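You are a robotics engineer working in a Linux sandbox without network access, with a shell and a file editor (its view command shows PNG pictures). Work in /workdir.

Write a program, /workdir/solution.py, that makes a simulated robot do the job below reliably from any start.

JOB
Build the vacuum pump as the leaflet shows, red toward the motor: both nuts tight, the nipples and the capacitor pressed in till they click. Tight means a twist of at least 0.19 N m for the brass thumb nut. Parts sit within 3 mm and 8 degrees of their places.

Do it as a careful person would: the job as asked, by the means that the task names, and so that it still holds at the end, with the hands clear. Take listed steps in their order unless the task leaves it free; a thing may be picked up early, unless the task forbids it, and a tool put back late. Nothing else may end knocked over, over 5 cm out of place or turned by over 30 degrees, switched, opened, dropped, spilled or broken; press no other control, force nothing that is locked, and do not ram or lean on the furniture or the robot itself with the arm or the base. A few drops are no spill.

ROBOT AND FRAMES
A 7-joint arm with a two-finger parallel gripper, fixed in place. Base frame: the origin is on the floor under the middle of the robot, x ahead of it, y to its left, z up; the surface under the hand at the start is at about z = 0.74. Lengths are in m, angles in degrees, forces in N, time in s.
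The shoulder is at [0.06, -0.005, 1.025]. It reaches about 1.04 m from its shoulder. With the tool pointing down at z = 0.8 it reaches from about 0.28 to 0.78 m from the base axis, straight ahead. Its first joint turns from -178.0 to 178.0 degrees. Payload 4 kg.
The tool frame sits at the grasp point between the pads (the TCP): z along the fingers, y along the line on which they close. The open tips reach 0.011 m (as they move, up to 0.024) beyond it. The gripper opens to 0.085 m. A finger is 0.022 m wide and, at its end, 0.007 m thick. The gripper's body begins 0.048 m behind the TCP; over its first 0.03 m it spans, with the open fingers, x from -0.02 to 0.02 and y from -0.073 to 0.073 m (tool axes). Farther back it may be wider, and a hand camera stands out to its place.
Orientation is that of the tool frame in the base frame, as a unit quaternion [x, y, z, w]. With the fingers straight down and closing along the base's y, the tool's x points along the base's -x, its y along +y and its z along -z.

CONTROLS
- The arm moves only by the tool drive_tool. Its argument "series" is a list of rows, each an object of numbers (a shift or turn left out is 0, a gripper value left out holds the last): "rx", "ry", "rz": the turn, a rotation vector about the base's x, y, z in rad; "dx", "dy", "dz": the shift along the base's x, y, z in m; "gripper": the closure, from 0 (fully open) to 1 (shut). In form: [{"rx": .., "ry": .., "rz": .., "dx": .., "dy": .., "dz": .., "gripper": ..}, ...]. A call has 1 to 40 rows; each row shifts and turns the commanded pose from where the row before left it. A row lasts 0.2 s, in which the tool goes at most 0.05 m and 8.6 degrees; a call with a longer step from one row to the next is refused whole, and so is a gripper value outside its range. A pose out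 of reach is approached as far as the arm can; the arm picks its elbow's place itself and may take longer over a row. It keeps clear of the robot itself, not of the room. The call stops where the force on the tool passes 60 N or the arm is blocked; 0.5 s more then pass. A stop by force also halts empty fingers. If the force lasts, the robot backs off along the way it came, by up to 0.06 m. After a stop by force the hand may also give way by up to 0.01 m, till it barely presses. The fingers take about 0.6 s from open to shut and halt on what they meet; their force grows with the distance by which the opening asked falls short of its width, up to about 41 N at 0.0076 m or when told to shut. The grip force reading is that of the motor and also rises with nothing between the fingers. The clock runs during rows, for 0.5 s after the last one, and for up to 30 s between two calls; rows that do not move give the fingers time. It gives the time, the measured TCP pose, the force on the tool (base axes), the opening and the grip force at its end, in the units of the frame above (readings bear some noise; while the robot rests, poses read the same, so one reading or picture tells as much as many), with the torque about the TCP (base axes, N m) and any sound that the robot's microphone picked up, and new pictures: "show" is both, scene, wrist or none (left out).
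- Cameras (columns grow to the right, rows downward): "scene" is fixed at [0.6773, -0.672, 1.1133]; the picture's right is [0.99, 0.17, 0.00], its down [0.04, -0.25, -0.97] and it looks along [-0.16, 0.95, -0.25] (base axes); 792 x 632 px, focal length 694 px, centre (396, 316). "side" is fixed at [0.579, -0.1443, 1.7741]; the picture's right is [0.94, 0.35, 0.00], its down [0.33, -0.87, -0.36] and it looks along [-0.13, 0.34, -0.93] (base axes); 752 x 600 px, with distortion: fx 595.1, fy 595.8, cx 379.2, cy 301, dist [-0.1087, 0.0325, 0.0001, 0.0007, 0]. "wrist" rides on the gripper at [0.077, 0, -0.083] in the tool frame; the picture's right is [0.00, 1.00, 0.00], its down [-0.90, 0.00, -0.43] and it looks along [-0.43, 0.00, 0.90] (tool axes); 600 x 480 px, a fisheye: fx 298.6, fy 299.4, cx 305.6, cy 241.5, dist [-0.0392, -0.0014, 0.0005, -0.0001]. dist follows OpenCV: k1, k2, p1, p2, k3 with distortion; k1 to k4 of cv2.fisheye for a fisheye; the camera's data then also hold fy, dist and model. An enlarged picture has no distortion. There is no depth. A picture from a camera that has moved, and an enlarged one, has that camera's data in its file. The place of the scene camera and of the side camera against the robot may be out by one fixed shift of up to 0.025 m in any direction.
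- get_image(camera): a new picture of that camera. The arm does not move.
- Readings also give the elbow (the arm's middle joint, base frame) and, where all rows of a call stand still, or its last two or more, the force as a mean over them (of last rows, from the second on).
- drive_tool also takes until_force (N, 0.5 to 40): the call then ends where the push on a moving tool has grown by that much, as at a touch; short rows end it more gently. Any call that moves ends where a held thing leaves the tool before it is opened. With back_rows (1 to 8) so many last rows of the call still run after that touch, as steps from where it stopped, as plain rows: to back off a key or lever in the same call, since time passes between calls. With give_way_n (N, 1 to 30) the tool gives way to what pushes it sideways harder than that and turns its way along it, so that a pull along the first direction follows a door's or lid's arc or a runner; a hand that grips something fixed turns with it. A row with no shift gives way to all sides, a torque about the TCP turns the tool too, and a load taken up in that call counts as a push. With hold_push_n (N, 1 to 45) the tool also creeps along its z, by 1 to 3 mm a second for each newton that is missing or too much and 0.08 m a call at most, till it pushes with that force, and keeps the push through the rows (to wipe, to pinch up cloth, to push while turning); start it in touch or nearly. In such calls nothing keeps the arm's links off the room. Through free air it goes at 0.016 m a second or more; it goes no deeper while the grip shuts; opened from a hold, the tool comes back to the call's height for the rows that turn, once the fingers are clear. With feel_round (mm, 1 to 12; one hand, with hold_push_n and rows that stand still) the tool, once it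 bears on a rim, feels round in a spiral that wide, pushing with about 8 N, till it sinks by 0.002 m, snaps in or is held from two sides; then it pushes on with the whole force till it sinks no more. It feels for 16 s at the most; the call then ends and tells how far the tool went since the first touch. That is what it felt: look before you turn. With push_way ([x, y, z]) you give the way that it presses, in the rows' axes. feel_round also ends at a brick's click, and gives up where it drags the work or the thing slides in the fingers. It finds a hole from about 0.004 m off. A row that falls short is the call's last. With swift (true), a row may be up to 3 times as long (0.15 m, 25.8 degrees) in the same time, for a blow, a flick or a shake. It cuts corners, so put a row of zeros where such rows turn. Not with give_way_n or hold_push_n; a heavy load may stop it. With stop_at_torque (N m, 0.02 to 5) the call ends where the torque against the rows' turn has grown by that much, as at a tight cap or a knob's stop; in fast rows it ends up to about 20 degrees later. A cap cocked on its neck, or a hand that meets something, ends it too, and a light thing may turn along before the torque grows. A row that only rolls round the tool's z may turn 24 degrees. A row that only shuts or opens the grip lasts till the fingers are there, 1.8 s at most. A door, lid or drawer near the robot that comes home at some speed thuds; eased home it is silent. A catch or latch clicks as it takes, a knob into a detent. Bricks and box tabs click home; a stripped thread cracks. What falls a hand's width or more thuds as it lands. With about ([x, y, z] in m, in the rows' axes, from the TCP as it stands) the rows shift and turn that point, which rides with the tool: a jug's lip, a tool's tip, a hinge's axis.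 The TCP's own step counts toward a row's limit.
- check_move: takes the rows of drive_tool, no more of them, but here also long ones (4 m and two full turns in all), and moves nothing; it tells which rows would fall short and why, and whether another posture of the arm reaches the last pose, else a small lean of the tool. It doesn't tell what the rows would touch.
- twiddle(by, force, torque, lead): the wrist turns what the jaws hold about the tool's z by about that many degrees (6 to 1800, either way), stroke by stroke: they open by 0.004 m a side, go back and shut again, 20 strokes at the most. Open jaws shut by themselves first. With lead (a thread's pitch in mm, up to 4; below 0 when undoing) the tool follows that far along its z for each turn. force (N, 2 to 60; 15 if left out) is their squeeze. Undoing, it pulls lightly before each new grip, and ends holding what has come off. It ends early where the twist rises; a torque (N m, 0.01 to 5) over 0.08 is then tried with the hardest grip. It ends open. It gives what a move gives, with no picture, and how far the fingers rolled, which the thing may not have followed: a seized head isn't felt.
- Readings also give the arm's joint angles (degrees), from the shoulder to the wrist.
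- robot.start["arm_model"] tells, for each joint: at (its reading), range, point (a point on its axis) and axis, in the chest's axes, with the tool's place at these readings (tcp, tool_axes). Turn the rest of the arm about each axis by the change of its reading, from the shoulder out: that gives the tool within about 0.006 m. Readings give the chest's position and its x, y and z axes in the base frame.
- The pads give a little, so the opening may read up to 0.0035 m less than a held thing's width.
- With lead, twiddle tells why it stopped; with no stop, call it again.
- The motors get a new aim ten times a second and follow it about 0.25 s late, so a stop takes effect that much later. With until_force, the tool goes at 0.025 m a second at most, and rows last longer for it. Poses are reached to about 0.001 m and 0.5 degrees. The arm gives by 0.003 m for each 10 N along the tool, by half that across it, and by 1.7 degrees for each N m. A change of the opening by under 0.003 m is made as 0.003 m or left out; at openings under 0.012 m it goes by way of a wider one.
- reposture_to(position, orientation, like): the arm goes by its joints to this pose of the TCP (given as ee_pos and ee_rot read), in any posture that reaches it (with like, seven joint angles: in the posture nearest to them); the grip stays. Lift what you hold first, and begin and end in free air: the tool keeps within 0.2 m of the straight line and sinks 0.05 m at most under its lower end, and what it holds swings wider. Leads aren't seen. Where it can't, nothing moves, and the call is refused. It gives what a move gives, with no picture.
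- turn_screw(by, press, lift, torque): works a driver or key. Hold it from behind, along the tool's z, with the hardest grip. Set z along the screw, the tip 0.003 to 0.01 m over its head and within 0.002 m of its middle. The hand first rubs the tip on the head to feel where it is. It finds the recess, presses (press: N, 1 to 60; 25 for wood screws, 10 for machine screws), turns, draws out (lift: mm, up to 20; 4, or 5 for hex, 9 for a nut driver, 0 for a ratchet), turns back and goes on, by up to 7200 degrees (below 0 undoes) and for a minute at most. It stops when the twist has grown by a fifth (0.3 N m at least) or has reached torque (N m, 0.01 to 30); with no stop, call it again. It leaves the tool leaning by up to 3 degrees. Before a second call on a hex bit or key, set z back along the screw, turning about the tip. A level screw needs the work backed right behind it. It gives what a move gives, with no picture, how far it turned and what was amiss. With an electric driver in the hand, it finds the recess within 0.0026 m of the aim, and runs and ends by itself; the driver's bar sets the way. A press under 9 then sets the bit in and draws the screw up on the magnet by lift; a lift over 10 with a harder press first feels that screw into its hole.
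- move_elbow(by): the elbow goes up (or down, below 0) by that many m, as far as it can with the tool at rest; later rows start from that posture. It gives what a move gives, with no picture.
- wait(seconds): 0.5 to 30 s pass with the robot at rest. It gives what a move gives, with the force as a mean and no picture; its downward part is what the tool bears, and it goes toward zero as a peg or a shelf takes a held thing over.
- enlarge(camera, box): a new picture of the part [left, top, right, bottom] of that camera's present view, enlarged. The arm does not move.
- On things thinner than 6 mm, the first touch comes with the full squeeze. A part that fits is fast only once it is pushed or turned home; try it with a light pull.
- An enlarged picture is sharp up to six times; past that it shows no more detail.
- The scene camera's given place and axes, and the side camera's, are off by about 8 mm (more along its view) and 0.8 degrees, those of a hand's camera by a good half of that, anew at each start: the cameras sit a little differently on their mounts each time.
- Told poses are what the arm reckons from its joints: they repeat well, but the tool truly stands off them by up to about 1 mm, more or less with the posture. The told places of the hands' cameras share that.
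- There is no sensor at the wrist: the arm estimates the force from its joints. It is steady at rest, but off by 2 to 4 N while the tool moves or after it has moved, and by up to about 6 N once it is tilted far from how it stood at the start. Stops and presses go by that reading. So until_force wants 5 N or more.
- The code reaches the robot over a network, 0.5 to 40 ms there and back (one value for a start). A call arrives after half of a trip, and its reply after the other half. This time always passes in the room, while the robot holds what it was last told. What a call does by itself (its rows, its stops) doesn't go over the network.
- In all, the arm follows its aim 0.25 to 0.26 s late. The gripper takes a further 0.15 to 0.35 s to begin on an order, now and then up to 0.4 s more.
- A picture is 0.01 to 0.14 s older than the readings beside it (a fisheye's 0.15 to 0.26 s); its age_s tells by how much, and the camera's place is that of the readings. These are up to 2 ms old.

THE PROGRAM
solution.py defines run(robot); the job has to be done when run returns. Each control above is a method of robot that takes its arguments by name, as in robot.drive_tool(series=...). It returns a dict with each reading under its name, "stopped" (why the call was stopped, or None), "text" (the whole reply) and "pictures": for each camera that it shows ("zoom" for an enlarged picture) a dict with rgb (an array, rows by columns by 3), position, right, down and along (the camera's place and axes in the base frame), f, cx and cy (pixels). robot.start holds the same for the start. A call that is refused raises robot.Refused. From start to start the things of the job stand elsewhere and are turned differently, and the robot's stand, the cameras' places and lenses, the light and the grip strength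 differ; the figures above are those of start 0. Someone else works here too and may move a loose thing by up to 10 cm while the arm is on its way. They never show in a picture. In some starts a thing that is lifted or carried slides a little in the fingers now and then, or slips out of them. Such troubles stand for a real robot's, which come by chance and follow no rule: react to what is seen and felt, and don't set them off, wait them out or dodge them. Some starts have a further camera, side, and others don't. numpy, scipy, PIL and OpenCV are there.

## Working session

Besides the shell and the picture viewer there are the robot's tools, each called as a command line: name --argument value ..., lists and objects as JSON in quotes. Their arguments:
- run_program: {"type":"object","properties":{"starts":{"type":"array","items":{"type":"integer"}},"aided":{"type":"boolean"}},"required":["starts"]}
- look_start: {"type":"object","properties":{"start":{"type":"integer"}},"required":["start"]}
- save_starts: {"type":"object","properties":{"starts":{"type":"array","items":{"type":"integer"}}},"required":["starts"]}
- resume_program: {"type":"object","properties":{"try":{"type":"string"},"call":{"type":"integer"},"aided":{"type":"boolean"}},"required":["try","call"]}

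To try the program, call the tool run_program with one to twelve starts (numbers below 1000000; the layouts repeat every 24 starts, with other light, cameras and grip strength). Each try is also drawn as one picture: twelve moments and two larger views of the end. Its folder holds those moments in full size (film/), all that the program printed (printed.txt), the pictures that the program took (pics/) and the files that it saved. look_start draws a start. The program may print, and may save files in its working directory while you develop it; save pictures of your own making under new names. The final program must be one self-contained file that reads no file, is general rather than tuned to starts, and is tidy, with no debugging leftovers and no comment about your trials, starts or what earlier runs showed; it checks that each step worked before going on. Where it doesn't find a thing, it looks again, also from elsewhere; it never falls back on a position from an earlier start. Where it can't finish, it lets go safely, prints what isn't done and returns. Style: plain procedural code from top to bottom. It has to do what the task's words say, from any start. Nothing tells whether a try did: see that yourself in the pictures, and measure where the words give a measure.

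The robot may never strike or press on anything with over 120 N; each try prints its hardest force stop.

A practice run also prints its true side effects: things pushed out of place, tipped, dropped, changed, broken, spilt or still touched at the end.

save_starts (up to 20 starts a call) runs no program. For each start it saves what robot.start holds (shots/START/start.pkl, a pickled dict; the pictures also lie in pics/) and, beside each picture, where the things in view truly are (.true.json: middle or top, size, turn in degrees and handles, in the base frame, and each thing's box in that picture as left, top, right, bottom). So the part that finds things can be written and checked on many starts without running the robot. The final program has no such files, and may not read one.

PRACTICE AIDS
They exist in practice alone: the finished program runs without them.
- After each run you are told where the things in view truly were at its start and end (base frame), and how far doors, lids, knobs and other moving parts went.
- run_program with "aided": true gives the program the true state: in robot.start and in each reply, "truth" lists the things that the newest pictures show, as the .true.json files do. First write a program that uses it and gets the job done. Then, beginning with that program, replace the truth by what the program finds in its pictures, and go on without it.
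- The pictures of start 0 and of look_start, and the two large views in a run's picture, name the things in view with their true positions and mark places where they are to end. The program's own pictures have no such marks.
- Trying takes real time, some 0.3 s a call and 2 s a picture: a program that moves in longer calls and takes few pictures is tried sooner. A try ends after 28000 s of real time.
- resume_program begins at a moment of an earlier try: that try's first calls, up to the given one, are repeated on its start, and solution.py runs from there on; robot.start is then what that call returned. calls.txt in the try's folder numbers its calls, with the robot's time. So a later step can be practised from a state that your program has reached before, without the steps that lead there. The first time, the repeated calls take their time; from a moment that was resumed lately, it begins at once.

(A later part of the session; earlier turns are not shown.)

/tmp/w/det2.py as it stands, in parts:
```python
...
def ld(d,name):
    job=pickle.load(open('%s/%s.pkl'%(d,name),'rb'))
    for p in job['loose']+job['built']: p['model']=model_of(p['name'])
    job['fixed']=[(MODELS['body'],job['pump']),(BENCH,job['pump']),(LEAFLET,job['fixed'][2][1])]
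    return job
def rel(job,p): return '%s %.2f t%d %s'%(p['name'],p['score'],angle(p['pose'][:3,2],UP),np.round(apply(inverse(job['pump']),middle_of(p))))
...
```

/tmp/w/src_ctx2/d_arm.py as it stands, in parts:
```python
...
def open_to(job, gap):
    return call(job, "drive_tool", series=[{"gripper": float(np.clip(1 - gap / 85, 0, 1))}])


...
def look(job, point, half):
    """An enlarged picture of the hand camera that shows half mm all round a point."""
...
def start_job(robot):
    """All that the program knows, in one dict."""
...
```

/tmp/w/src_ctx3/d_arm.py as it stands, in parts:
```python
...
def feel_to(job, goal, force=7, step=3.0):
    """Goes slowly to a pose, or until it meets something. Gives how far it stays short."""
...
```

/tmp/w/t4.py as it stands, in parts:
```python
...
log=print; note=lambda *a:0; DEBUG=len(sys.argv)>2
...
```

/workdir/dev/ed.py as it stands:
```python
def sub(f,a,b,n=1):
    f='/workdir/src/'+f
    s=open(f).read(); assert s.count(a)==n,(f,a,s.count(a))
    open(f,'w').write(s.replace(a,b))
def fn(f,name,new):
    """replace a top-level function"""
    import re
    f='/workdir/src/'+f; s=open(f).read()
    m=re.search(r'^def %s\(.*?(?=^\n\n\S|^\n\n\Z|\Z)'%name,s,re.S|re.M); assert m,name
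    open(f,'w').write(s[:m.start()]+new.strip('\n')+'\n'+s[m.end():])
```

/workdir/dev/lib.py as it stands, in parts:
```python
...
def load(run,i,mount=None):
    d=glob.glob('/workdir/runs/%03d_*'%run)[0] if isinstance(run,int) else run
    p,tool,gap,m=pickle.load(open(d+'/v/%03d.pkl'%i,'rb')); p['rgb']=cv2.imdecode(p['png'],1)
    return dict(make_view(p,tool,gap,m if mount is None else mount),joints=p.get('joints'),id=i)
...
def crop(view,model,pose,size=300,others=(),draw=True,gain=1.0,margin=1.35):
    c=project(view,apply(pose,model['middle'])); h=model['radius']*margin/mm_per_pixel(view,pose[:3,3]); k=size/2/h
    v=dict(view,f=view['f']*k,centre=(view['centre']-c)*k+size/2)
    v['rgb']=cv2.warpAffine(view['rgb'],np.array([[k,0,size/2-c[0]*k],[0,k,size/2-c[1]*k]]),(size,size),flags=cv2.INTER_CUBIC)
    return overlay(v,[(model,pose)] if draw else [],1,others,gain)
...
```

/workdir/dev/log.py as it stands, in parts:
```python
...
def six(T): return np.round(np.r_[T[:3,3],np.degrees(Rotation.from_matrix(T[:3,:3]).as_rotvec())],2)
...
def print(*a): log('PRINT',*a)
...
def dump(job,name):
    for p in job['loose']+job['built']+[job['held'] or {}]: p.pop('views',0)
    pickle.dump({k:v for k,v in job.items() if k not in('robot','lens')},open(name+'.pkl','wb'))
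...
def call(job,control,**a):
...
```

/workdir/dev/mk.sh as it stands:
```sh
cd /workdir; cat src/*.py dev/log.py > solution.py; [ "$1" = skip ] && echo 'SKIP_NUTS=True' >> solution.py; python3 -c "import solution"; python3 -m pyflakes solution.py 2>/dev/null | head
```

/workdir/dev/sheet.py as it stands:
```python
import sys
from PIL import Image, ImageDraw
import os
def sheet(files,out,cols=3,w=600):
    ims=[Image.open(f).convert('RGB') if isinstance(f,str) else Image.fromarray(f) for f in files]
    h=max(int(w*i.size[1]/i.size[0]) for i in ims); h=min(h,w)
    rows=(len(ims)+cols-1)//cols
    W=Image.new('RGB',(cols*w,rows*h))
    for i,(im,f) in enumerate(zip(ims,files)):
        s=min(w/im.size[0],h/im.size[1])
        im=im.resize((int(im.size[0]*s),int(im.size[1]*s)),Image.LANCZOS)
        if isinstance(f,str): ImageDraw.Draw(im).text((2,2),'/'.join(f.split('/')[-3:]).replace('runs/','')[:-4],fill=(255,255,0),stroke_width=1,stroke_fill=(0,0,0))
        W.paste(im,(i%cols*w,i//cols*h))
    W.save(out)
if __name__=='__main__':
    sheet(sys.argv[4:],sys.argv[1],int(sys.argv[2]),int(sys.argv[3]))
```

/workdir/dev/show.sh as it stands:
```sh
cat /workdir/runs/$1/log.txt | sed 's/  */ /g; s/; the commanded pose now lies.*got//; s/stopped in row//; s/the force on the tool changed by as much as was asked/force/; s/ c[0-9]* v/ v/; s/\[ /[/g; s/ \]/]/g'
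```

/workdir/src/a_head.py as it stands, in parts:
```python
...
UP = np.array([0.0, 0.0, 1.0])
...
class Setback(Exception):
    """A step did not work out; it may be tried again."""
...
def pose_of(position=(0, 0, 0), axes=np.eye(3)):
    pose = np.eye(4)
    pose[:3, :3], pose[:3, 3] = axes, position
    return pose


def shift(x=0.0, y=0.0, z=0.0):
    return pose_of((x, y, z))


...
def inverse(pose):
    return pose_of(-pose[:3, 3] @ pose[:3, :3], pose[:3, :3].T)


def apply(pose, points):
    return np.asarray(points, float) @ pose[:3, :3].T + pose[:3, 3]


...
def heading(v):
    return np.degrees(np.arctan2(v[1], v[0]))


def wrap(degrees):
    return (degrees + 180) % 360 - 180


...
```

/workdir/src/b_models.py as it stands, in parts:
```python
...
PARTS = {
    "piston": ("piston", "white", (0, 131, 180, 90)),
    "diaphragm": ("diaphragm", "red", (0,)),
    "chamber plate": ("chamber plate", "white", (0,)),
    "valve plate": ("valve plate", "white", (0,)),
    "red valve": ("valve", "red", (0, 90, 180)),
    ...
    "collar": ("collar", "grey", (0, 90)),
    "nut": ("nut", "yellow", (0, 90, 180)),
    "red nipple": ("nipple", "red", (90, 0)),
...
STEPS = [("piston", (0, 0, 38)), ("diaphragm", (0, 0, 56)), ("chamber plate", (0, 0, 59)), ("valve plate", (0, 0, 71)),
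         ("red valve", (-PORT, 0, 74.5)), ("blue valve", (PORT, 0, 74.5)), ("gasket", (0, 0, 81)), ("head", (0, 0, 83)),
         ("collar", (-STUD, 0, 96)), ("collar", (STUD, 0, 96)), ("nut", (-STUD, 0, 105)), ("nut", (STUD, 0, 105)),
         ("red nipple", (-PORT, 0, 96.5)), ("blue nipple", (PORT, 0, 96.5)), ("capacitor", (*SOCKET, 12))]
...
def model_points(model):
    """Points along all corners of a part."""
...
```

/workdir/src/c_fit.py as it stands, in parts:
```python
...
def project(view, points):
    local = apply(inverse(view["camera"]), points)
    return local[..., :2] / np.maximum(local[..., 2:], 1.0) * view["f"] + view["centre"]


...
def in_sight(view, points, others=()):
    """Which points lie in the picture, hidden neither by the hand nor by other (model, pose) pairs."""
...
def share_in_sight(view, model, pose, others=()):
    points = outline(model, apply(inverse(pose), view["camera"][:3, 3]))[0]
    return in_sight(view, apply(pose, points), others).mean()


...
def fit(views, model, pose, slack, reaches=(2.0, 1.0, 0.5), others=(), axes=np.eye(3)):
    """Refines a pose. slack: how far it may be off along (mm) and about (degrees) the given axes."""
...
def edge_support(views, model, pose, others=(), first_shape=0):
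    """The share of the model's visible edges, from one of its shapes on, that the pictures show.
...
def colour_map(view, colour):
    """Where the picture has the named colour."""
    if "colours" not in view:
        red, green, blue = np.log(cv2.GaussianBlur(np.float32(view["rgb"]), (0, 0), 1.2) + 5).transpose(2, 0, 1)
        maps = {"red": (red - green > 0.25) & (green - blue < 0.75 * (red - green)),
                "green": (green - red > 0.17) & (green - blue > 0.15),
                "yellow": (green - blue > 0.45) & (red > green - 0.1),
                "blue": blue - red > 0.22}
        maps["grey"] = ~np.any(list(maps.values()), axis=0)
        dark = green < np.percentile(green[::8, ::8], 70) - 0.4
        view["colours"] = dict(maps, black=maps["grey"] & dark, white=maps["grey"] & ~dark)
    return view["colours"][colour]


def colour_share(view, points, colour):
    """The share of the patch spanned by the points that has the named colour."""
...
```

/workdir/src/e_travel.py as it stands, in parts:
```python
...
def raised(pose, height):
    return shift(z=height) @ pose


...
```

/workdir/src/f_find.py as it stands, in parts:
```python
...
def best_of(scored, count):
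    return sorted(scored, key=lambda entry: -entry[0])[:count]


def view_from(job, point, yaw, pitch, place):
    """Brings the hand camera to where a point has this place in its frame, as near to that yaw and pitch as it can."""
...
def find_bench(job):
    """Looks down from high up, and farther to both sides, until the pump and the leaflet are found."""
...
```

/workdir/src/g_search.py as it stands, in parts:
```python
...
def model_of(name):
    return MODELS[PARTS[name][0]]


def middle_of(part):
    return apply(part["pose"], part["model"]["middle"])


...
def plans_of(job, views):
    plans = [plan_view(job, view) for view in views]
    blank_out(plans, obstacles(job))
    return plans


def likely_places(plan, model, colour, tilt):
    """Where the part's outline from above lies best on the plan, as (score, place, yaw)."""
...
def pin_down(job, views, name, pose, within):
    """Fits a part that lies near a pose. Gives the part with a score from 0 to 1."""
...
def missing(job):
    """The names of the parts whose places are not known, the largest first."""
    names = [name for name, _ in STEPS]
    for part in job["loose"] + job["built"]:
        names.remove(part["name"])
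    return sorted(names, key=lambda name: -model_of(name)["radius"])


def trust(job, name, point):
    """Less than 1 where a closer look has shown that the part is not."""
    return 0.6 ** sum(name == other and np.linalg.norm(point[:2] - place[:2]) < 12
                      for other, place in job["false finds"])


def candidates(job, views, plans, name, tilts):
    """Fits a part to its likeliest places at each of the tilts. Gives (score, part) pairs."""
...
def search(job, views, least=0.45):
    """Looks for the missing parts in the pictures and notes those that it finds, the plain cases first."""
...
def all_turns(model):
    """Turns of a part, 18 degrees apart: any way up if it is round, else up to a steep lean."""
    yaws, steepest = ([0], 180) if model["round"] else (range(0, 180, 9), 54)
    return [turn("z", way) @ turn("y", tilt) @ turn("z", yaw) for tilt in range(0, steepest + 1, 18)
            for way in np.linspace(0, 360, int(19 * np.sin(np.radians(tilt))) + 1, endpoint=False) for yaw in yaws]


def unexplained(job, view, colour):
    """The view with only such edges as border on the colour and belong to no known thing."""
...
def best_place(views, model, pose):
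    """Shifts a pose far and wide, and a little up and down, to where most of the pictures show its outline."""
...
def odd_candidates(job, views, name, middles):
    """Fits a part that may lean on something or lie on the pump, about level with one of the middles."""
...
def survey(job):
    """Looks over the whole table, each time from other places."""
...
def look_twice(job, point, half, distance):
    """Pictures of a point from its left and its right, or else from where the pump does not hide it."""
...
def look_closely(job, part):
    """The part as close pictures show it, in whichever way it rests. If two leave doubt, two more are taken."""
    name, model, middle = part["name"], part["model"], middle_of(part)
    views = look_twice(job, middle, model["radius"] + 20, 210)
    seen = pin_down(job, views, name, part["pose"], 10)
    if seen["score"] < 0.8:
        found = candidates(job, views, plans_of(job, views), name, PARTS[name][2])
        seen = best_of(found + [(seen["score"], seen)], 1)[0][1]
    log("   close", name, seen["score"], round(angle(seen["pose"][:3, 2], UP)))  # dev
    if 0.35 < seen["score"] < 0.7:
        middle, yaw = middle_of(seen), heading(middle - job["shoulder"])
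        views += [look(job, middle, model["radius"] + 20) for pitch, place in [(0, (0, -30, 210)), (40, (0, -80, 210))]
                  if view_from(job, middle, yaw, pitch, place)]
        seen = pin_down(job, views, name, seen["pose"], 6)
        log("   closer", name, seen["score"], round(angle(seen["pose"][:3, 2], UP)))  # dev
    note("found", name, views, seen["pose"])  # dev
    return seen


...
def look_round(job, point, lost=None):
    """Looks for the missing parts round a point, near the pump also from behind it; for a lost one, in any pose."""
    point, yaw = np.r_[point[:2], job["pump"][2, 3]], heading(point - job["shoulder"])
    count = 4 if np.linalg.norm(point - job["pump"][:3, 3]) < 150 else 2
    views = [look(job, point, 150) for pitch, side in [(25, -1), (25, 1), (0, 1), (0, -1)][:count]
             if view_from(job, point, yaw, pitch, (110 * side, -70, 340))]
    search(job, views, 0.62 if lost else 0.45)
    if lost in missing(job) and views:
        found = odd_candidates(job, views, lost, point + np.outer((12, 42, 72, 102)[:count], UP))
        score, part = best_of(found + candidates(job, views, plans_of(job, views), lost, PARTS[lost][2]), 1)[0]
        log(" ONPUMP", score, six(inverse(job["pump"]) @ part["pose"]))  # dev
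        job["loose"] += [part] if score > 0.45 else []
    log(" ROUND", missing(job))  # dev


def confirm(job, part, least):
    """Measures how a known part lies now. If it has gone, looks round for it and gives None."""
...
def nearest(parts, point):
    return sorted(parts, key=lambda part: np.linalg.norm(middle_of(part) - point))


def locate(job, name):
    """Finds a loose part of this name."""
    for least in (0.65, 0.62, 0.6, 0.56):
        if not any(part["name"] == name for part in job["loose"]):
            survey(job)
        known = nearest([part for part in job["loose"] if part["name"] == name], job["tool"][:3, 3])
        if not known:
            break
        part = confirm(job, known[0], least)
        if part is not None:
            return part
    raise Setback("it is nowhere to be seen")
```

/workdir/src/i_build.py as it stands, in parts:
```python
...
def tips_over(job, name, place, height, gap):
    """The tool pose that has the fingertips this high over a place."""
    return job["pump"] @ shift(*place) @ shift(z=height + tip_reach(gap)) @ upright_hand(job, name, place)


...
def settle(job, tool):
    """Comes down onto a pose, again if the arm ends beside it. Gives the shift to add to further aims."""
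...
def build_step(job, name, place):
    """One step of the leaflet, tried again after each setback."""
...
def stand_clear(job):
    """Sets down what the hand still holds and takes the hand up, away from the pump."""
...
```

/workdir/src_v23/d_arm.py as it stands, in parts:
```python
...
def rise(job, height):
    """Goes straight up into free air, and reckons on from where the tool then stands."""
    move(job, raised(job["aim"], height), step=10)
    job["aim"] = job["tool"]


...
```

```bash
cd /workdir && python3 - <<'E'
import json
from PIL import Image
ims=[]
for c in('scene','wrist','side'):
    t=json.load(open(f'shots/16/pics/000_{c}.true.json'))
    t=t if isinstance(t,list) else t.get('things',t)
    for x in t:
        if 'nut' in x['name']: print(c,x)
        if 'nut' in x['name'] and x['centre'][0]<.5:
            b=x['box']; cx,cy=(b[0]+b[2])//2,(b[1]+b[3])//2
            ims.append(Image.open(f'shots/16/pics/000_{c}.png').crop((cx-35,cy-35,cx+35,cy+35)).resize((350,350),Image.BICUBIC))
s=Image.new('RGB',(350*len(ims),350))
for i,m in enumerate(ims): s.paste(m,(350*i,0))
s.save('/tmp/w/a.png')
E
sed -n 436,470p runs/027_start13/calls.txt | tr '\n' ';'; grep -h twiddle runs/027_start1[2457]/calls.txt | tr '\n' ';'
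```

```text
scene {'name': 'brass thumb nut', 'centre': [0.411, 0.052, 0.752], 'size': [0.025, 0.024, 0.014], 'yaw': -7.0, 'tilt': 63, 'foot_top_z': [0.735, 0.769], 'box': [446, 389, 465, 410]}
scene {'name': 'brass thumb nut', 'centre': [0.704, -0.079, 0.757], 'size': [0.025, 0.024, 0.014], 'yaw': 50.0, 'tilt': 0, 'foot_top_z': [0.75, 0.764], 'box': [432, 275, 447, 288]}
wrist {'name': 'brass thumb nut', 'centre': [0.411, 0.052, 0.752], 'size': [0.025, 0.024, 0.014], 'yaw': -7.0, 'tilt': 63, 'foot_top_z': [0.735, 0.769], 'box': [509, 131, 529, 152]}
wrist {'name': 'brass thumb nut', 'centre': [0.704, -0.079, 0.757], 'size': [0.025, 0.024, 0.014], 'yaw': 50.0, 'tilt': 0, 'foot_top_z': [0.75, 0.764]}
side {'name': 'brass thumb nut', 'centre': [0.411, 0.052, 0.752], 'size': [0.025, 0.024, 0.014], 'yaw': -7.0, 'tilt': 63, 'foot_top_z': [0.735, 0.769], 'box': [350, 407, 368, 423]}
side {'name': 'brass thumb nut', 'centre': [0.704, -0.079, 0.757], 'size': [0.025, 0.024, 0.014], 'yaw': 50.0, 'tilt': 0, 'foot_top_z': [0.75, 0.764], 'box': [552, 320, 571, 339]}
436 780.5 s enlarge;437 780.5 s enlarge;438 783.4 s drive_tool;439 784.7 s drive_tool;440 785.8 s drive_tool;441 786.9 s drive_tool;442 848.3 s twiddle;443 920.4 s twiddle;444 982.1 s twiddle;445 983.2 s drive_tool;446 985.0 s drive_tool;447 986.1 s drive_tool;448 987.2 s drive_tool;449 988.2 s wait;450 988.2 s enlarge;451 988.2 s enlarge;452 990.8 s drive_tool;453 992.1 s drive_tool;454 993.2 s drive_tool;455 1005.2 s twiddle;456 1006.3 s drive_tool;457 1007.4 s drive_tool;458 1008.4 s wait;459 1008.4 s enlarge;460 1008.4 s enlarge;461 1013.3 s drive_tool;462 1014.3 s wait;463 1014.3 s enlarge;464 1016.1 s drive_tool;465 1017.1 s wait;466 1017.1 s enlarge;467 1019.6 s drive_tool;468 1021.5 s drive_tool;469 1022.5 s wait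;470 1022.5 s enlarge;407 631.7 s twiddle;408 690.7 s twiddle;409 764.9 s twiddle;444 866.6 s twiddle;445 925.8 s twiddle;446 1001.3 s twiddle;420 626.9 s twiddle;421 697.3 s twiddle;422 737.4 s twiddle;463 855.1 s twiddle;464 925.6 s twiddle;465 966.4 s twiddle;444 660.7 s twiddle;445 719.7 s twiddle;446 773.2 s twiddle;552 981.8 s twiddle;553 1054.5 s twiddle;554 1093.7 s twiddle;401 632.9 s twiddle;402 703.5 s twiddle;403 754.9 s twiddle;439 858.0 s twiddle;440 928.4 s twiddle;441 979.8 s twiddle;
```

View /tmp/w/a.png

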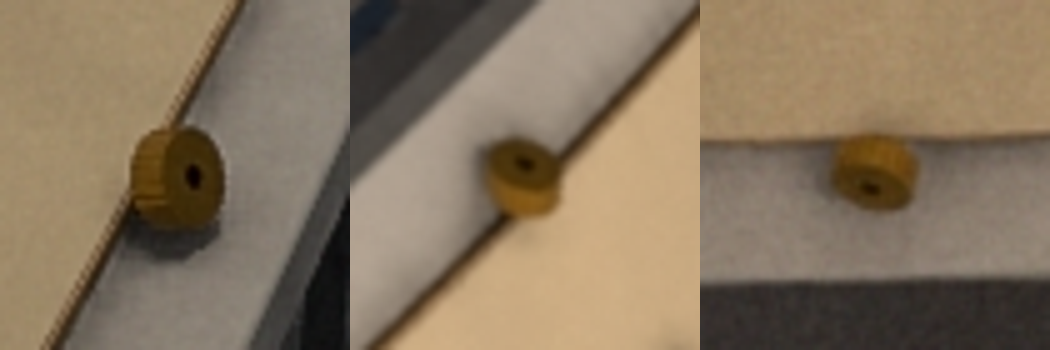

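```bash
cd /workdir && cp solution.py /tmp/clean27.py && cat > solution.py <<'E'
def run(robot):
    print('START', robot.start['stopped'], robot.start.get('fingers rolled'), robot.start['ee_pos'], robot.start['ft_torque'], robot.start['finger_gap'])
    def tw(t):
        r=robot.twiddle(by=300,lead=1.0,torque=t); print(t,r['stopped'],r['fingers rolled'],r['ee_pos'],r.get('heard'))
    tw(.25); tw(.4); tw(.25)
    robot.drive_tool(series=[{'gripper':1-38/85}]+[{'dz':.01}]*4+[{'dx':-.05515/4,'dy':.05515/4}]*4+[{},{}])
    r=robot.drive_tool(series=[{'dz':-.005}]*8,until_force=9); print(r['stopped'],r['ee_pos'])
    tw(.25); tw(.4); tw(.25)
E
```

```text
(no output)
```

resume_program --try "027_start13" --call 444

```text
start 13: the program ran to its end; ended at 1056 s after 8 calls; force stops 0; side effects: none; picture: runs/029_start13/film.png
truly, at the start (base frame, m): piston middle [0.426, 0.252, 0.759], turned 109.0 degrees; diaphragm middle [0.155, 0.421, 0.757], turned -63.0 degrees; chamber plate middle [0.223, 0.523, 0.756], turned -128.0 degrees; valve plate middle [0.474, 0.14, 0.755], turned 13.0 degrees; red valve middle [0.378, 0.33, 0.757], turned 26.0 degrees; blue valve middle [0.334, 0.31, 0.757], turned -38.0 degrees; pump gasket middle [0.42, 0.479, 0.759], turned -45.0 degrees; pump head middle [0.699, 0.207, 0.76], turned -45.0 degrees; steel collar middle [0.37, 0.155, 0.748], turned 125.0 degrees; steel collar middle [0.772, 0.161, 0.754], turned -179.0 degrees; brass thumb nut middle [0.783, -0.004, 0.747], turned 116.0 degrees; brass thumb nut middle [0.646, -0.054, 0.757], turned -114.0 degrees; red hose nipple middle [0.794, 0.096, 0.758], turned -143.0 degrees; blue hose nipple middle [0.75, 0.024, 0.758], turned 28.0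 degrees; motor capacitor middle [0.623, 0.018, 0.762], turned 71.0 degrees; pump body middle [0.515, 0.313, 0.809], turned -45.0 degrees
truly, at the end (base frame, m): piston middle [0.53, 0.278, 0.797], turned 35.0 degrees; diaphragm middle [0.53, 0.278, 0.813], turned 135.0 degrees; chamber plate middle [0.53, 0.277, 0.815], turned 135.0 degrees; valve plate middle [0.53, 0.277, 0.826], turned -45.0 degrees; red valve middle [0.522, 0.286, 0.832], turned -62.0 degrees; blue valve middle [0.539, 0.268, 0.832], turned -129.0 degrees; pump gasket middle [0.529, 0.278, 0.832], turned 135.0 degrees; pump head middle [0.53, 0.278, 0.844], turned -45.0 degrees; steel collar middle [0.503, 0.306, 0.851], turned 82.0 degrees; steel collar middle [0.558, 0.25, 0.851], turned 120.0 degrees; brass thumb nut middle [0.557, 0.25, 0.862], turned 41.0 degrees; brass thumb nut middle [0.503, 0.306, 0.862], turned 118.0 degrees; red hose nipple middle [0.793, 0.097, 0.758], turned 128.0 degrees; blue hose nipple middle [0.749, 0.025, 0.758], turned 116.0 degrees; motor capacitor middle [0.624, 0.018, 0.763], turned 3.0 degrees; pump body middle [0.516, 0.313, 0.809], turned -45.0 degrees
START it turns too hard, or the strokes slip, at about 0.35 N m 418.0 [0.5577, 0.2506, 0.8842] [-0.32, 0.02, 0.04] 0.0381
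0.25 the twist at the wrist rose to the torque asked for 1.0 [0.5577, 0.2506, 0.8843] None
0.4 the twist at the wrist rose to the torque asked for 1.0 [0.558, 0.2501, 0.8844] None
0.25 the twist at the wrist rose to the torque asked for 1.0 [0.5578, 0.2505, 0.8844] None
None [0.5025, 0.3052, 0.8843]
0.25 the twist at the wrist rose to the torque asked for 1.0 [0.5029, 0.3054, 0.8842] None
0.4 the twist at the wrist rose to the torque asked for 1.0 [0.5026, 0.3056, 0.8843] None
0.25 the twist at the wrist rose to the torque asked for 1.0 [0.5026, 0.3057, 0.8845] None
```

```bash
cd /workdir && cat > /tmp/e.py <<'E'
exec(open('/workdir/dev/ed.py').read())
fn('i_build.py','tighten','''
def tighten(job, part, place):
    """Runs a nut down its stud until the wrist feels a twist that is well over the one asked for."""
    open_to(job, 36)
    tool = tips_over(job, "nut", place, part["height"] + 6, 24.5)
    stop, rolled = "", 0
    if feel_to(job, settle(job, raised(tool, 14)) @ tool, 9, 5) < 3.5:
        for _ in range(7):
            free = 360 * (part["height"] + 1.5) - rolled
            torque = 0.3 if stop or free < -300 else 0.4
            reply = call(job, "twiddle", by=float(np.clip(free, 300, 1800)), lead=1.0, torque=torque)
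            stop, rolled = reply["stopped"] or "", rolled + reply["fingers rolled"]
            log("   twiddle", rolled, reply["stopped"], job["tool"][2, 3] - tool[2, 3], job["force"])  # dev
            if stop and not ("strokes slip" in stop and torque > 0.3):
                break
        job["aim"] = job["tool"]
    rise(job, 30)
    if "rose to the torque" not in stop:
        raise Setback("it does not get tight")
''')
E
grep -q 'rose to the torque' src/i_build.py || python3 /tmp/e.py
cat > dev/x.py <<'E'

def _run(robot):
    job=start_job(robot); find_bench(job); dump(job,'job0')
    for k in range(3):
        survey(job); dump(job,'job%d'%(k+1))
    p=np.array([411,52,752.]); log('close'); look_twice(job,p,34,210)
    for pitch,place in [(0,(0,-30,210)),(40,(0,-80,210))]:
        if view_from(job,p,heading(p-job['shoulder']),pitch,place): look(job,p,34)
    log('round'); look_round(job,p,'nut'); dump(job,'job4'); stand_clear(job)
E
sh dev/mk.sh skip; cat dev/x.py >> solution.py; cat /tmp/w/det2.py; cat /tmp/w/t4.py
```

```text
exec(open('/workdir/dev/lib.py').read())
def ld(d,name):
    job=pickle.load(open('%s/%s.pkl'%(d,name),'rb'))
    for p in job['loose']+job['built']: p['model']=model_of(p['name'])
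    job['fixed']=[(MODELS['body'],job['pump']),(BENCH,job['pump']),(LEAFLET,job['fixed'][2][1])]
    return job
def rel(job,p): return '%s %.2f t%d %s'%(p['name'],p['score'],angle(p['pose'][:3,2],UP),np.round(apply(inverse(job['pump']),middle_of(p))))
if __name__=='__main__':
    d='/workdir/runs/015_start3'; print(sorted(os.listdir(d))[:40])
    job=ld(d,'setback8_0'); V=[load(d,i) for i in (79,80)]; print(missing(job))
    P=plans_of(job,V); n=len(job['loose']); search(job,V); print([rel(job,p) for p in job['loose'][n:]])
    sheet([(p['rgb']*(0.35+0.65*p['unknown'][...,None])).astype(np.uint8) for p in P],'/tmp/w/a.png',2,520)
__name__='x'; exec(open('/tmp/w/det2.py').read())
np.set_printoptions(legacy='1.25')
log=print; note=lambda *a:0; DEBUG=len(sys.argv)>2
C=[('024_start0','setback5_0','blue valve',range(74,78),(12,0)),('024_start4','setback2_0','chamber plate',range(44,48),(-72,-5)),
   ('024_start58','setback1_0','diaphragm',range(44,48),(-50,13)),('022_start4','setback0_0','piston',(29,30),(0,0))]
exec(open('/tmp/w/cases.py').read())
for k in map(int,sys.argv[1].split(',')):
    r,j,name,ids,p=C[k]; d='/workdir/runs/'+r; job=ld(d,j); V=[load(d,i) for i in ids]; t=time.time()
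    f=odd_candidates(job,V,name,apply(job['pump'],(*p,0))+np.outer((12,42,72,102),UP))
    b=best_of(f,3); print(r,[rel(job,p) for _,p in b],round(time.time()-t))
    pickle.dump(b[0][1]['pose'],open('/tmp/w/odd%d.pkl'%k,'wb'))
```

run_program --starts '[16]' --aided true

```text
start 16: the program ran to its end; ended at 242 s after 128 calls; force stops 0; side effects: none; picture: runs/030_start16/film.png
truly, at the start (base frame, m): piston middle [0.443, 0.222, 0.759], turned -128.0 degrees; diaphragm middle [0.531, 0.372, 0.762], turned -126.0 degrees; chamber plate middle [0.293, 0.38, 0.756], turned -91.0 degrees; valve plate middle [0.325, 0.243, 0.755], turned -45.0 degrees; red valve middle [0.414, 0.189, 0.757], turned 101.0 degrees; blue valve middle [0.462, 0.137, 0.757], turned 45.0 degrees; pump gasket middle [0.489, 0.336, 0.759], turned -43.0 degrees; pump head middle [0.769, 0.021, 0.76], turned -157.0 degrees; steel collar middle [0.669, 0.27, 0.754], turned -109.0 degrees; steel collar middle [0.677, -0.132, 0.754], turned 60.0 degrees; brass thumb nut middle [0.411, 0.052, 0.752], turned -7.0 degrees; brass thumb nut middle [0.704, -0.079, 0.757], turned 50.0 degrees; red hose nipple middle [0.74, -0.137, 0.758], turned 124.0 degrees; blue hose nipple middle [0.747, -0.186, 0.758], turned 86.0 degrees; motor capacitor middle [0.636, -0.103, 0.762], turned 15.0 degrees
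truly, at the end (base frame, m): piston middle [0.443, 0.222, 0.759], turned -128.0 degrees; diaphragm middle [0.531, 0.372, 0.762], turned -126.0 degrees; chamber plate middle [0.293, 0.38, 0.756], turned -91.0 degrees; valve plate middle [0.325, 0.243, 0.755], turned -45.0 degrees; red valve middle [0.414, 0.189, 0.757], turned 101.0 degrees; blue valve middle [0.462, 0.137, 0.757], turned 45.0 degrees; pump gasket middle [0.489, 0.336, 0.759], turned -43.0 degrees; pump head middle [0.769, 0.021, 0.76], turned -157.0 degrees; steel collar middle [0.669, 0.27, 0.754], turned -109.0 degrees; steel collar middle [0.677, -0.132, 0.754], turned 60.0 degrees; brass thumb nut middle [0.411, 0.052, 0.752], turned -7.0 degrees; brass thumb nut middle [0.704, -0.079, 0.757], turned 50.0 degrees; red hose nipple middle [0.74, -0.137, 0.758], turned 124.0 degrees; blue hose nipple middle [0.747, -0.186, 0.758], turned 86.0 degrees; motor capacitor middle [0.636, -0.103, 0.762], turned 15.0 degrees; pump body middle [0.586, 0.172, 0.809], turned -45.0 degrees
```

```bash
cd /workdir && sh dev/show.sh 030_start16 | cut -c1-220; cat dev/lib.py; cat > /tmp/w/t5.py <<'E'
__name__='x'; exec(open('/tmp/w/det2.py').read())
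np.set_printoptions(legacy='1.25',suppress=True)
log=print; note=lambda *a:0
d='/workdir/runs/030_start16'
for k in (1,2,3,4):
    job=ld(d,'job%d'%k); print([rel(job,p) for p in job['loose'] if p['name']=='nut'])
print(apply(inverse(job['pump']),(411,52,752)))
E
python3 /tmp/w/t5.py
```

```text
[82 v24] SURVEY ['nut'] [0.78, 0.92, 0.9, 0.89, 0.91, 0.81, 1.05, 0.61, 0.92, 0.76, 0.89, 0.99, 0.71, 0.6]
[129 v36] SURVEY ['nut'] [0.75, 0.97, 1.0, 0.91, 0.9, 0.79, 1.03, 0.61, 0.93, 0.92, 0.95, 0.69, 0.59, 0.44]
[179 v48] SURVEY [] [0.81, 1.0, 0.99, 0.91, 0.94, 0.79, 0.97, 0.87, 0.96, 0.87, 0.89, 0.73, 0.59, 0.53, 0.41]
[179 v48] close
[229 v52] round
[240 v54] ROUND []
[242 v54] END real 243
import glob,json,os,sys,time,pickle
from PIL import Image
for _f in sorted(glob.glob('/workdir/src/*.py')): exec(compile(open(_f).read(),_f,'exec'))
sys.path.insert(0,'/workdir/dev')
from sheet import sheet
CAM0=pose_of((76.4,0.9,-83),np.c_[[0,1,0],[-.9026,0,-.4305],[-.4305,0,.9026]])
def load_raw(png,mount=np.eye(4),tool=None,gap=85):
    j=json.load(open(png[:-4]+'.json')); j['rgb']=np.array(Image.open(png).convert('RGB'))
    if tool is None: tool=pose_of(1000*np.array(j['position']),np.c_[j['right'],j['down'],j['along']])@inverse(CAM0)
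    return make_view(j,tool,gap,mount)
def overlay(view,items,scale=1,others=(),gain=1.0):
    im=np.clip(view['rgb']*gain,0,255).astype(np.uint8)
    if scale!=1: im=cv2.resize(im,None,fx=scale,fy=scale,interpolation=cv2.INTER_CUBIC)
    im=np.ascontiguousarray(im)
    for model,pose in items:
        p,t,n=edges_in_view(view,model,pose,others)
        for u in (project(view,apply(pose,p))+.5)*scale-.5:
            cv2.circle(im,(int(u[0]*16),int(u[1]*16)),14,(0,255,0),-1,cv2.LINE_AA,4)
    return im
def six(T): return np.round(np.r_[T[:3,3],np.degrees(Rotation.from_matrix(T[:3,:3]).as_rotvec())],2)
np.set_printoptions(suppress=True,linewidth=160)
def ring_report(pairs,model,reach=.8,xy=False):
    acc={}
    for view,pose in pairs:
        p,t,n=edges_in_view(view,model,pose)
        px,nr=edge_pixels(view,pose,p,t); span=max(3,reach/mm_per_pixel(view,pose[:3,3]))
        pl,w=find_steps(view,px,nr,span); R=pixel_rates(view,apply(pose,p),nr,pose)[:,:3]
        for k in np.unique(n):
            m=n==k; sh=model['shapes'][k//100]; F=np.eye(4) if sh['frame'] is None else sh['frame']
            l=apply(inverse(F),p[m]); d=l[:,:2]-sh['at']; o=unit(np.c_[d-np.clip(d,-sh['core'],sh['core']),np.zeros(m.sum())])
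            r=R[m]@F[:3,:3]
            acc.setdefault(k,[]).append((np.c_[(r*o).sum(1),r[:,2],r[:,0],r[:,1]],pl[m],w[m],np.full(m.sum(),span)))
    for k,v in sorted(acc.items()):
        J,pl,w,sp=map(np.concatenate,zip(*v))
        c=solve_steps(J,pl,w,sp,np.array([.1,.1]+[.1 if xy else 1e6]*2),np.zeros(4))
        off,wt=nearest_steps(pl,w,J@c,2.0)
        pr=model['shapes'][k//100]['profile'][k%50]
        print('  %4d n=%4d r %.2f->%.2f z %.2f->%.2f'%(k,len(J),pr[0],pr[0]+c[0],pr[1],pr[1]+c[1]),np.round(c[2:],2) if xy else '','support %.2f'%wt.mean())
def load(run,i,mount=None):
    d=glob.glob('/workdir/runs/%03d_*'%run)[0] if isinstance(run,int) else run
    p,tool,gap,m=pickle.load(open(d+'/v/%03d.pkl'%i,'rb')); p['rgb']=cv2.imdecode(p['png'],1)
    return dict(make_view(p,tool,gap,m if mount is None else mount),joints=p.get('joints'),id=i)
def outline_all(model,eye):
    global inside
    keep=inside; inside=lambda s,p,m=0: np.zeros(p.shape[:-1],bool)
    try: return outline(model,eye)
    finally: inside=keep
def shape_fit(build,par,groups,reaches=(2,1.5,1,.7,.5,.5),vs=(.4,.1),slack=(3,3,3,.2,.2,3),mount=None,ps=3):
    """groups: list of [views,pose]"""
    keys=list(par); nv=sum(len(g[0]) for g in groups); K=len(keys); G=len(groups)
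    N=K+6+6*G+6*nv; D=np.zeros((nv,6))
    st=np.r_[[1/ps**2]*K,[1/25]*3+[3000]*3 if mount is not None else [1e12]*6,np.tile(1/np.r_[slack[:3],np.radians(slack[3:])]**2,G),np.tile(30/np.r_[[vs[0]]*3,[np.radians(vs[1])]*3]**2,nv)]
    for reach in reaches:
        M=build(**par); Ms=[build(**{**par,k:par[k]+1e-5}) for k in keys]; found=[]; j=0
        for gi,(V,P0) in enumerate(groups):
          fr=pose_of(apply(P0,M['middle']))
          for v in V:
            P=fr@twist(D[j])@inverse(fr)@P0
            eye=apply(inverse(P),v['camera'][:3,3]); pa,ta,na=outline_all(M,eye); pv,_,_=edges_in_view(v,M,P)
            S={tuple(x) for x in pv}; m=np.array([tuple(x) in S for x in pa])
            px,nr=edge_pixels(v,P,pa[m],ta[m]); span=max(3,reach/mm_per_pixel(v,fr[:3,3]))
            J=np.zeros((m.sum(),N))
            for k,Mk in enumerate(Ms):
                pk=outline_all(Mk,eye)[0]
                if len(pk)==len(pa): J[:,k]=((project(v,apply(P,pk[m]))-px)*nr).sum(1)/1e-5
            R=pixel_rates(v,apply(P,pa[m]),nr,fr)
            J[:,K:K+6]=-pixel_rates(v,apply(P,pa[m]),nr,v['tool'])
            J[:,K+6+6*gi:K+12+6*gi]=R; J[:,K+6+6*G+6*j:K+12+6*G+6*j]=R
            found.append((J,*find_steps(v,px,nr,span),np.full(m.sum(),span))); j+=1
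        c=solve_steps(*map(np.concatenate,zip(*found)),st,np.r_[np.zeros(K+6+6*G),D.ravel()])
        for k,key in enumerate(keys): par[key]+=c[k]
        D+=c[K+6+6*G:].reshape(-1,6)
        for gi,g in enumerate(groups):
            fr=pose_of(apply(g[1],M['middle'])); g[1]=fr@twist(c[K+6+6*gi:K+12+6*gi])@inverse(fr)@g[1]
        if mount is not None:
            mount=twist(c[K:K+6])@mount
            for g in groups:
                for v in g[0]: v['camera']=v['tool']@mount@inverse(v['tool'])@v['told']
    print({k:round(float(x),2) for k,x in par.items()},[six(g[1]) for g in groups],'viewdev',np.round(D[:,:3].std(0),2))
    return build(**par),mount,D
SHORT={'pump gasket':'gasket','pump head':'head','steel collar':'collar','brass thumb nut':'nut','red hose nipple':'red nipple','blue hose nipple':'blue nipple','motor capacitor':'capacitor','pump body':'body'}
def truth(s):
    T={}
    for f in glob.glob('/workdir/shots/%d/pics/000_*.true.json'%(s%24)):
        for t in json.load(open(f))['things']: T[(SHORT.get(t['name'],t['name']),tuple(t['centre']))]=t
    return [(k[0],1000*np.array(k[1]),t) for k,t in T.items()]
def crop(view,model,pose,size=300,others=(),draw=True,gain=1.0,margin=1.35):
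    c=project(view,apply(pose,model['middle'])); h=model['radius']*margin/mm_per_pixel(view,pose[:3,3]); k=size/2/h
    v=dict(view,f=view['f']*k,centre=(view['centre']-c)*k+size/2)
    v['rgb']=cv2.warpAffine(view['rgb'],np.array([[k,0,size/2-c[0]*k],[0,k,size/2-c[1]*k]]),(size,size),flags=cv2.INTER_CUBIC)
    return overlay(v,[(model,pose)] if draw else [],1,others,gain)
log=lambda *a: print(*[np.round(x,2) if isinstance(x,(float,np.floating,np.ndarray)) else x for x in a])
note=lambda *a: None
['nut 0.92 t0 [226. -79.   7.]']
['nut 0.44 t27 [ -73. -191.   -5.]']
['nut 0.87 t8 [227. -79.   8.]', 'nut 0.41 t89 [ -74. -193.    2.]']
['nut 0.87 t8 [227. -79.   8.]', 'nut 0.41 t89 [ -74. -193.    2.]']
[ -74.83594093 -193.69681375    2.46679074]
```

```bash
cd /workdir && cat > /tmp/w/t5.py <<'E'
__name__='x'; exec(open('/tmp/w/det2.py').read())
np.set_printoptions(legacy='1.25',suppress=True)
d='/workdir/runs/030_start16'
job=ld(d,'job3'); old=job['loose'].pop(); print(rel(job,old))
V=[load(d,i) for i in range(49,53)]
for n in (2,4):
    t=time.time(); p=pin_down(job,V[:n],'nut',old['pose'],10); print('pin',n,rel(job,p),round(time.time()-t,1))
    t=time.time(); f=odd_candidates(job,V[:n],'nut',[middle_of(old)]); print('odd',n,[rel(job,p) for _,p in best_of(f,3)],round(time.time()-t,1))
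p=best_of(f,1)[0][1]; pickle.dump(p['pose'],open('/tmp/w/nut16.pkl','wb'))
S=[v for v in (load(d,i) for i in range(13,25)) if share_in_sight(v,p['model'],p['pose'])>.9]
print([round(edge_support([v],p['model'],p['pose']),2) for v in V+S])
sheet([crop(v,p['model'],p['pose'],220,draw=k,gain=1.3) for k in (0,1) for v in (V+S)[:6]],'/tmp/w/a.png',len((V+S)[:6]),220)
E
python3 /tmp/w/t5.py
```

```text
nut 0.41 t89 [ -74. -193.    2.]
pin 2 nut 0.37 t84 [ -75. -193.    3.] 0.3
odd 2 ['nut 0.83 t63 [ -75. -193.    2.]', 'nut 0.81 t63 [ -75. -193.    2.]', 'nut 0.38 t137 [ -77. -193.  -11.]'] 3.1
pin 4 nut 0.34 t93 [ -74. -192.    1.] 0.5
odd 4 ['nut 0.84 t63 [ -75. -193.    2.]', 'nut 0.84 t63 [ -75. -193.    2.]', 'nut 0.84 t63 [ -75. -193.    2.]'] 4.3
[0.72, 0.85, 0.87, 0.87, 0.73, 0.65]
```

View /tmp/w/a.png

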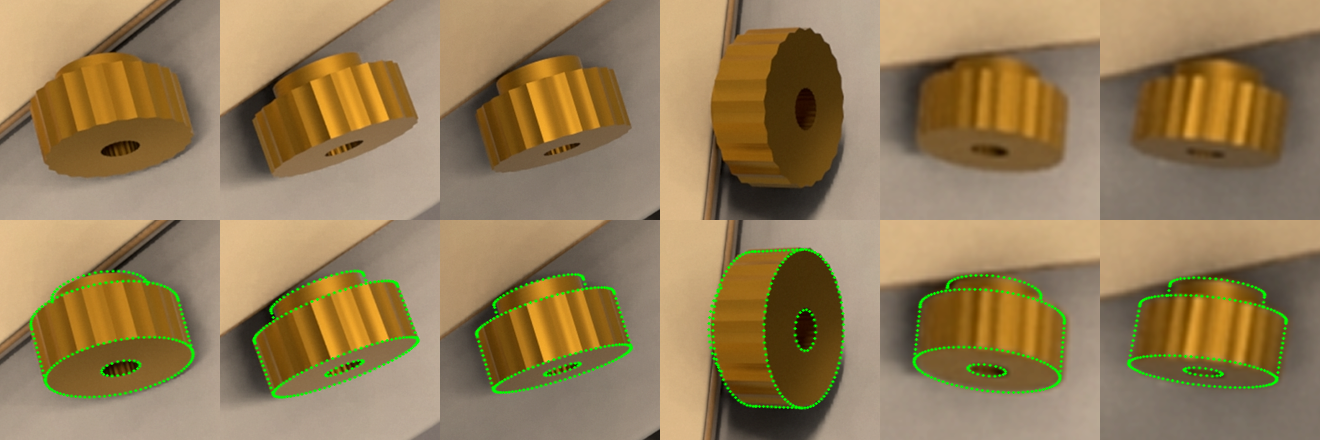

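```bash
cd /workdir && cat > /tmp/w/t5.py <<'E'
__name__='x'; exec(open('/tmp/w/det2.py').read())
np.set_printoptions(legacy='1.25',suppress=True)
d='/workdir/runs/030_start16'
up=[p for p in ld(d,'job1')['loose'] if p['name']=='nut'][0]
for k,aside in ((1,0),(2,60),(3,-60)):
    job=ld(d,'job%d'%k); job['loose']=[p for p in job['loose'] if p['name']!='nut']
    V=[load(d,i) for i in range(1+12*k,13+12*k)]
    P=plans_of(job,V)
    g=best_of([x for plan in P for x in likely_places(plan,up['model'],'yellow',0)],8)
    print(k,[(round(s,2),np.round(apply(inverse(job['pump']),p))[:2].tolist()) for s,p,_ in g])
    print('  up',rel(job,pin_down(job,V,'nut',up['pose'],12)),[round(edge_support([v],up['model'],up['pose']),2) for v in V if share_in_sight(v,up['model'],up['pose'])>.5])
    job['loose'].append(up); t=time.time(); f=[]
    for x,y in product(np.linspace(-430,360,6)+aside,(-110,105)):
        m=apply(job['pump'],(x,y,8)); W=[v for v in V if in_sight(v,m[None])[0]]
        f+=odd_candidates(job,W,'nut',[m]); print(len(W),end=' ')
    print([rel(job,p) for _,p in best_of(f,6)],round(time.time()-t))
E
python3 /tmp/w/t5.py
```

```text
1 [(0.86, [223.0, -79.0]), (0.46, [228.0, -79.0]), (0.45, [-75.0, -195.0]), (0.43, [-73.0, -194.0]), (0.23, [213.0, -82.0]), (0.21, [-87.0, -187.0]), (0.21, [-61.0, -188.0]), (0.21, [-65.0, -186.0])]
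  up nut 0.94 t0 [226. -79.   7.] [0.74, 0.9, 0.9, 0.75]
2 2 3 3 3 3 3 3 4 3 2 2 ['nut 0.71 t63 [ -74. -194.    2.]', 'nut 0.71 t63 [ -74. -194.    2.]', 'nut 0.70 t63 [ -74. -194.    2.]', 'nut 0.69 t63 [ -74. -194.    2.]', 'nut 0.50 t106 [ -75. -195.    2.]', 'nut 0.50 t107 [ -75. -195.    3.]'] 63
2 [(0.43, [-74.0, -193.0]), (0.4, [-77.0, -197.0]), (0.33, [220.0, -80.0]), (0.26, [-87.0, -188.0]), (0.23, [-86.0, -185.0]), (0.21, [-62.0, -188.0]), (0.21, [-65.0, -192.0])]
  up nut 0.21 t0 [226. -79.   7.] [0.89, 0.87, 0.7]
2 2 3 3 3 3 3 3 3 3 2 2 ['nut 0.78 t63 [ -74. -194.    1.]', 'nut 0.77 t63 [ -74. -194.    1.]', 'nut 0.77 t63 [ -74. -194.    1.]', 'nut 0.77 t63 [ -74. -194.    1.]', 'nut 0.76 t63 [ -74. -194.    1.]', 'nut 0.76 t63 [ -74. -194.    1.]'] 70
3 [(0.9, [225.0, -78.0]), (0.43, [-74.0, -194.0]), (0.38, [-78.0, -188.0]), (0.35, [221.0, -81.0]), (0.28, [-65.0, -190.0]), (0.22, [-86.0, -184.0])]
  up nut 0.87 t8 [227. -79.   8.] [0.73, 0.78]
2 2 3 3 3 3 3 4 4 4 3 3 ['nut 0.68 t63 [ -75. -194.    2.]', 'nut 0.68 t63 [ -75. -194.    2.]', 'nut 0.58 t106 [ -75. -196.    2.]', 'nut 0.56 t106 [ -75. -195.    3.]', 'nut 0.56 t64 [ -76. -191.    9.]', 'nut 0.52 t106 [ -79. -195.    0.]'] 74
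```

```bash
cd /workdir && cat > /tmp/w/t6.py <<'E'
__name__='x'; exec(open('/tmp/w/det2.py').read())
np.set_printoptions(legacy='1.25',suppress=True)
d='/workdir/runs/030_start16'
up=[p for p in ld(d,'job1')['loose'] if p['name']=='nut'][0]
job=ld(d,'job2'); print([rel(job,p) for p in job['loose']])
for i in range(13,49):
    v=load(d,i)
    if share_in_sight(v,up['model'],up['pose'])>.5:
        u=project(v,apply(up['pose'],(8,0,14))).astype(int); print(i,round(colour_share(v,apply(up['pose'],model_points(up['model'])),'yellow'),2),v['rgb'][u[1],u[0]],np.median(v['rgb'].reshape(-1,3),0))
E
python3 /tmp/w/t6.py
```

```text
['diaphragm 0.75 t10 [-215.  118.   11.]', 'chamber plate 0.97 t0 [-389.  -45.    6.]', 'valve plate 1.00 t0 [-270. -120.    5.]', 'gasket 0.91 t0 [-220.   63.    9.]', 'head 0.90 t0 [201.  38.  11.]', 'capacitor 0.79 t90 [ 195. -144.   12.]', 'piston 1.03 t0 [-172.  -51.    9.]', 'red nipple 0.61 t90 [292. -95.   8.]', 'red valve 0.93 t0 [-169.  -95.    7.]', 'blue valve 0.92 t0 [-98. -97.   8.]', 'collar 0.95 t0 [ 244. -136.    5.]', 'collar 0.69 t0 [-45. 143.   4.]', 'blue nipple 0.59 t89 [ 332. -125.    8.]', 'nut 0.44 t27 [ -73. -191.   -5.]']Traceback (most recent call last):
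  File "/tmp/w/t6.py", line 9, in <module>
    u=project(v,apply(up['pose'],(8,0,14))).astype(int); print(i,round(colour_share(v,apply(up['pose'],model_points(up['model'])),'yellow'),2),v['rgb'][u[1],u[0]],np.median(v['rgb'].reshape(-1,3),0))
                                                                                                                                               ~~~~~~~~^^^^^^^^^^^
IndexError: index 607 is out of bounds for axis 1 with size 600
```

```bash
cd /workdir && sed -i 's/\.astype(int); print/.astype(int).clip(0,599); print/; /^job=ld/d' /tmp/w/t6.py && python3 /tmp/w/t6.py
```

```text
19 0.32 [254 248 169] [157. 133. 100.]
21 0.02 [255 255 234] [181. 155. 117.]
22 0.01 [255 255 215] [158. 142. 115.]
23 1.0 [197 140  39] [150. 130. 103.]
27 0.03 [246 243 175] [155. 135. 103.]
28 0.03 [232 228 161] [143. 129. 104.]
29 0.09 [255 255 215] [162. 137. 103.]
45 0.04 [252 250 208] [158. 135. 101.]
47 0.98 [255 236 116] [170. 149. 115.]
```

```bash
cd /workdir && cat > /tmp/e.py <<'E'
exec(open('/workdir/dev/ed.py').read())
G='g_search.py'
sub('c_fit.py','''        view["colours"] = dict(maps, black=maps["grey"] & dark, white=maps["grey"] & ~dark)
''','''        glare = green > np.log(220)
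        view["colours"] = dict(maps, black=maps["grey"] & dark, white=maps["grey"] & ~dark, brass=maps["yellow"] | glare)
''')
sub('b_models.py','"nut": ("nut", "yellow"','"nut": ("nut", "brass"')
fn(G,'odd_candidates','''
def odd_candidates(job, views, name, near):
    """Fits a part that may lean on something or lie on the pump, round a point and about level with it."""
    model, tried, found = model_of(name), [], []
    views = [view for view in views if in_sight(view, near[None])[0]]
    sifted = [unexplained(job, view, PARTS[name][1]) for view in views]
    guesses = [best_place(sifted, model, pose_of(near) @ spin @ shift(*-model["middle"]))
               for spin in all_turns(model) if views]
    for _, pose in best_of(guesses, 400):
        middle = apply(pose, model["middle"])
        if len(tried) < 16 and sum(np.linalg.norm(middle - other) < 12 for other in tried) < 4:
            tried.append(middle)
            pose = fit(views, model, pose, (4, 4, 6, 12, 12, 12), np.array([5, 4, 3, 2]) / (2 if model["round"] else 1))
            part = pin_down(job, views, name, pose, 4)
            found.append((part["score"] * trust(job, name, middle_of(part)), part))
    return found


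def search_any_pose(job, views, name, points):
    """Looks for one part round each of the points, however it may lie, and notes it if it is found."""
    found = candidates(job, views, plans_of(job, views), name, PARTS[name][2])
    found += [entry for point in points for entry in odd_candidates(job, views, name, point)]
    job["loose"] += [part for score, part in best_of(found, 1) if score > 0.45]
    for score, part in best_of(found, 1): log(" ONPUMP", score, six(inverse(job["pump"]) @ part["pose"]))  # dev
''')
fn(G,'survey','''
def known(job, name):
    return [part for part in job["loose"] if part["name"] == name]


def survey(job, wanted):
    """Looks over the whole table, each time from other places."""
    views, points, back = [], [], heading(job["pump"][:3, 1])
    aside, spin, least = [(0, 0, 0.45), (60, 30, 0.38), (-60, -30, 0.3)][job["surveys"] % 3]
    stations = np.linspace(-430, 360, 6) + aside
    for x in stations if apply(inverse(job["pump"]), job["tool"][:3, 3])[0] < -35 else stations[::-1]:
        point = apply(job["pump"], (x, -120, 0))
        if view_from(job, point, back + spin + 0.3 * wrap(heading(point - job["shoulder"]) - back), 25, (0, 0, 400)):
            points += [apply(job["pump"], (x, y, 0)) for y in (-110, 105)]
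            views += [look(job, point, 165) for point in points[-2:]]
    job["loose"], job["surveys"] = [], job["surveys"] + 1
    search(job, views, least)
    if not known(job, wanted):
        search_any_pose(job, views, wanted, [point + 8 * UP for point in points])
    log(" SURVEY", missing(job), [round(part["score"], 2) for part in job["loose"]])  # dev
''')
sub(G,'''    log("   close", name''','''    if seen["score"] < 0.65:
        seen = best_of(odd_candidates(job, views, name, middle) + [(seen["score"] + 0.05, seen)], 1)[0][1]
    log("   close", name''')
sub(G,'''    if lost in missing(job) and views:
        found = odd_candidates(job, views, lost, point + np.outer((12, 42, 72, 102)[:count], UP))
        score, part = best_of(found + candidates(job, views, plans_of(job, views), lost, PARTS[lost][2]), 1)[0]
        log(" ONPUMP", score, six(inverse(job["pump"]) @ part["pose"]))  # dev
        job["loose"] += [part] if score > 0.45 else []
''','''    if lost in missing(job):
        search_any_pose(job, views, lost, point + np.outer((12, 42, 72, 102)[:count], UP))
''')
sub(G,'''        if not any(part["name"] == name for part in job["loose"]):
            survey(job)
        known = nearest([part for part in job["loose"] if part["name"] == name], job["tool"][:3, 3])
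        if not known:
            break
        part = confirm(job, known[0], least)
''','''        if not known(job, name):
            survey(job, name)
        if not known(job, name):
            break
        part = confirm(job, nearest(known(job, name), job["tool"][:3, 3])[0], least)
''')
E
python3 /tmp/e.py; python3 dev/clean.py
cat > dev/x.py <<'E'

def _run(robot):
    job=start_job(robot); find_bench(job)
    for k in (10,11):
        build_step(job,*STEPS[k]); log('DONE',k)
    stand_clear(job)
E
sh dev/mk.sh skip; cat dev/x.py >> solution.py
```

```text
unused top: ['run']
1899 lines; longest 121 ; over 125: []
```

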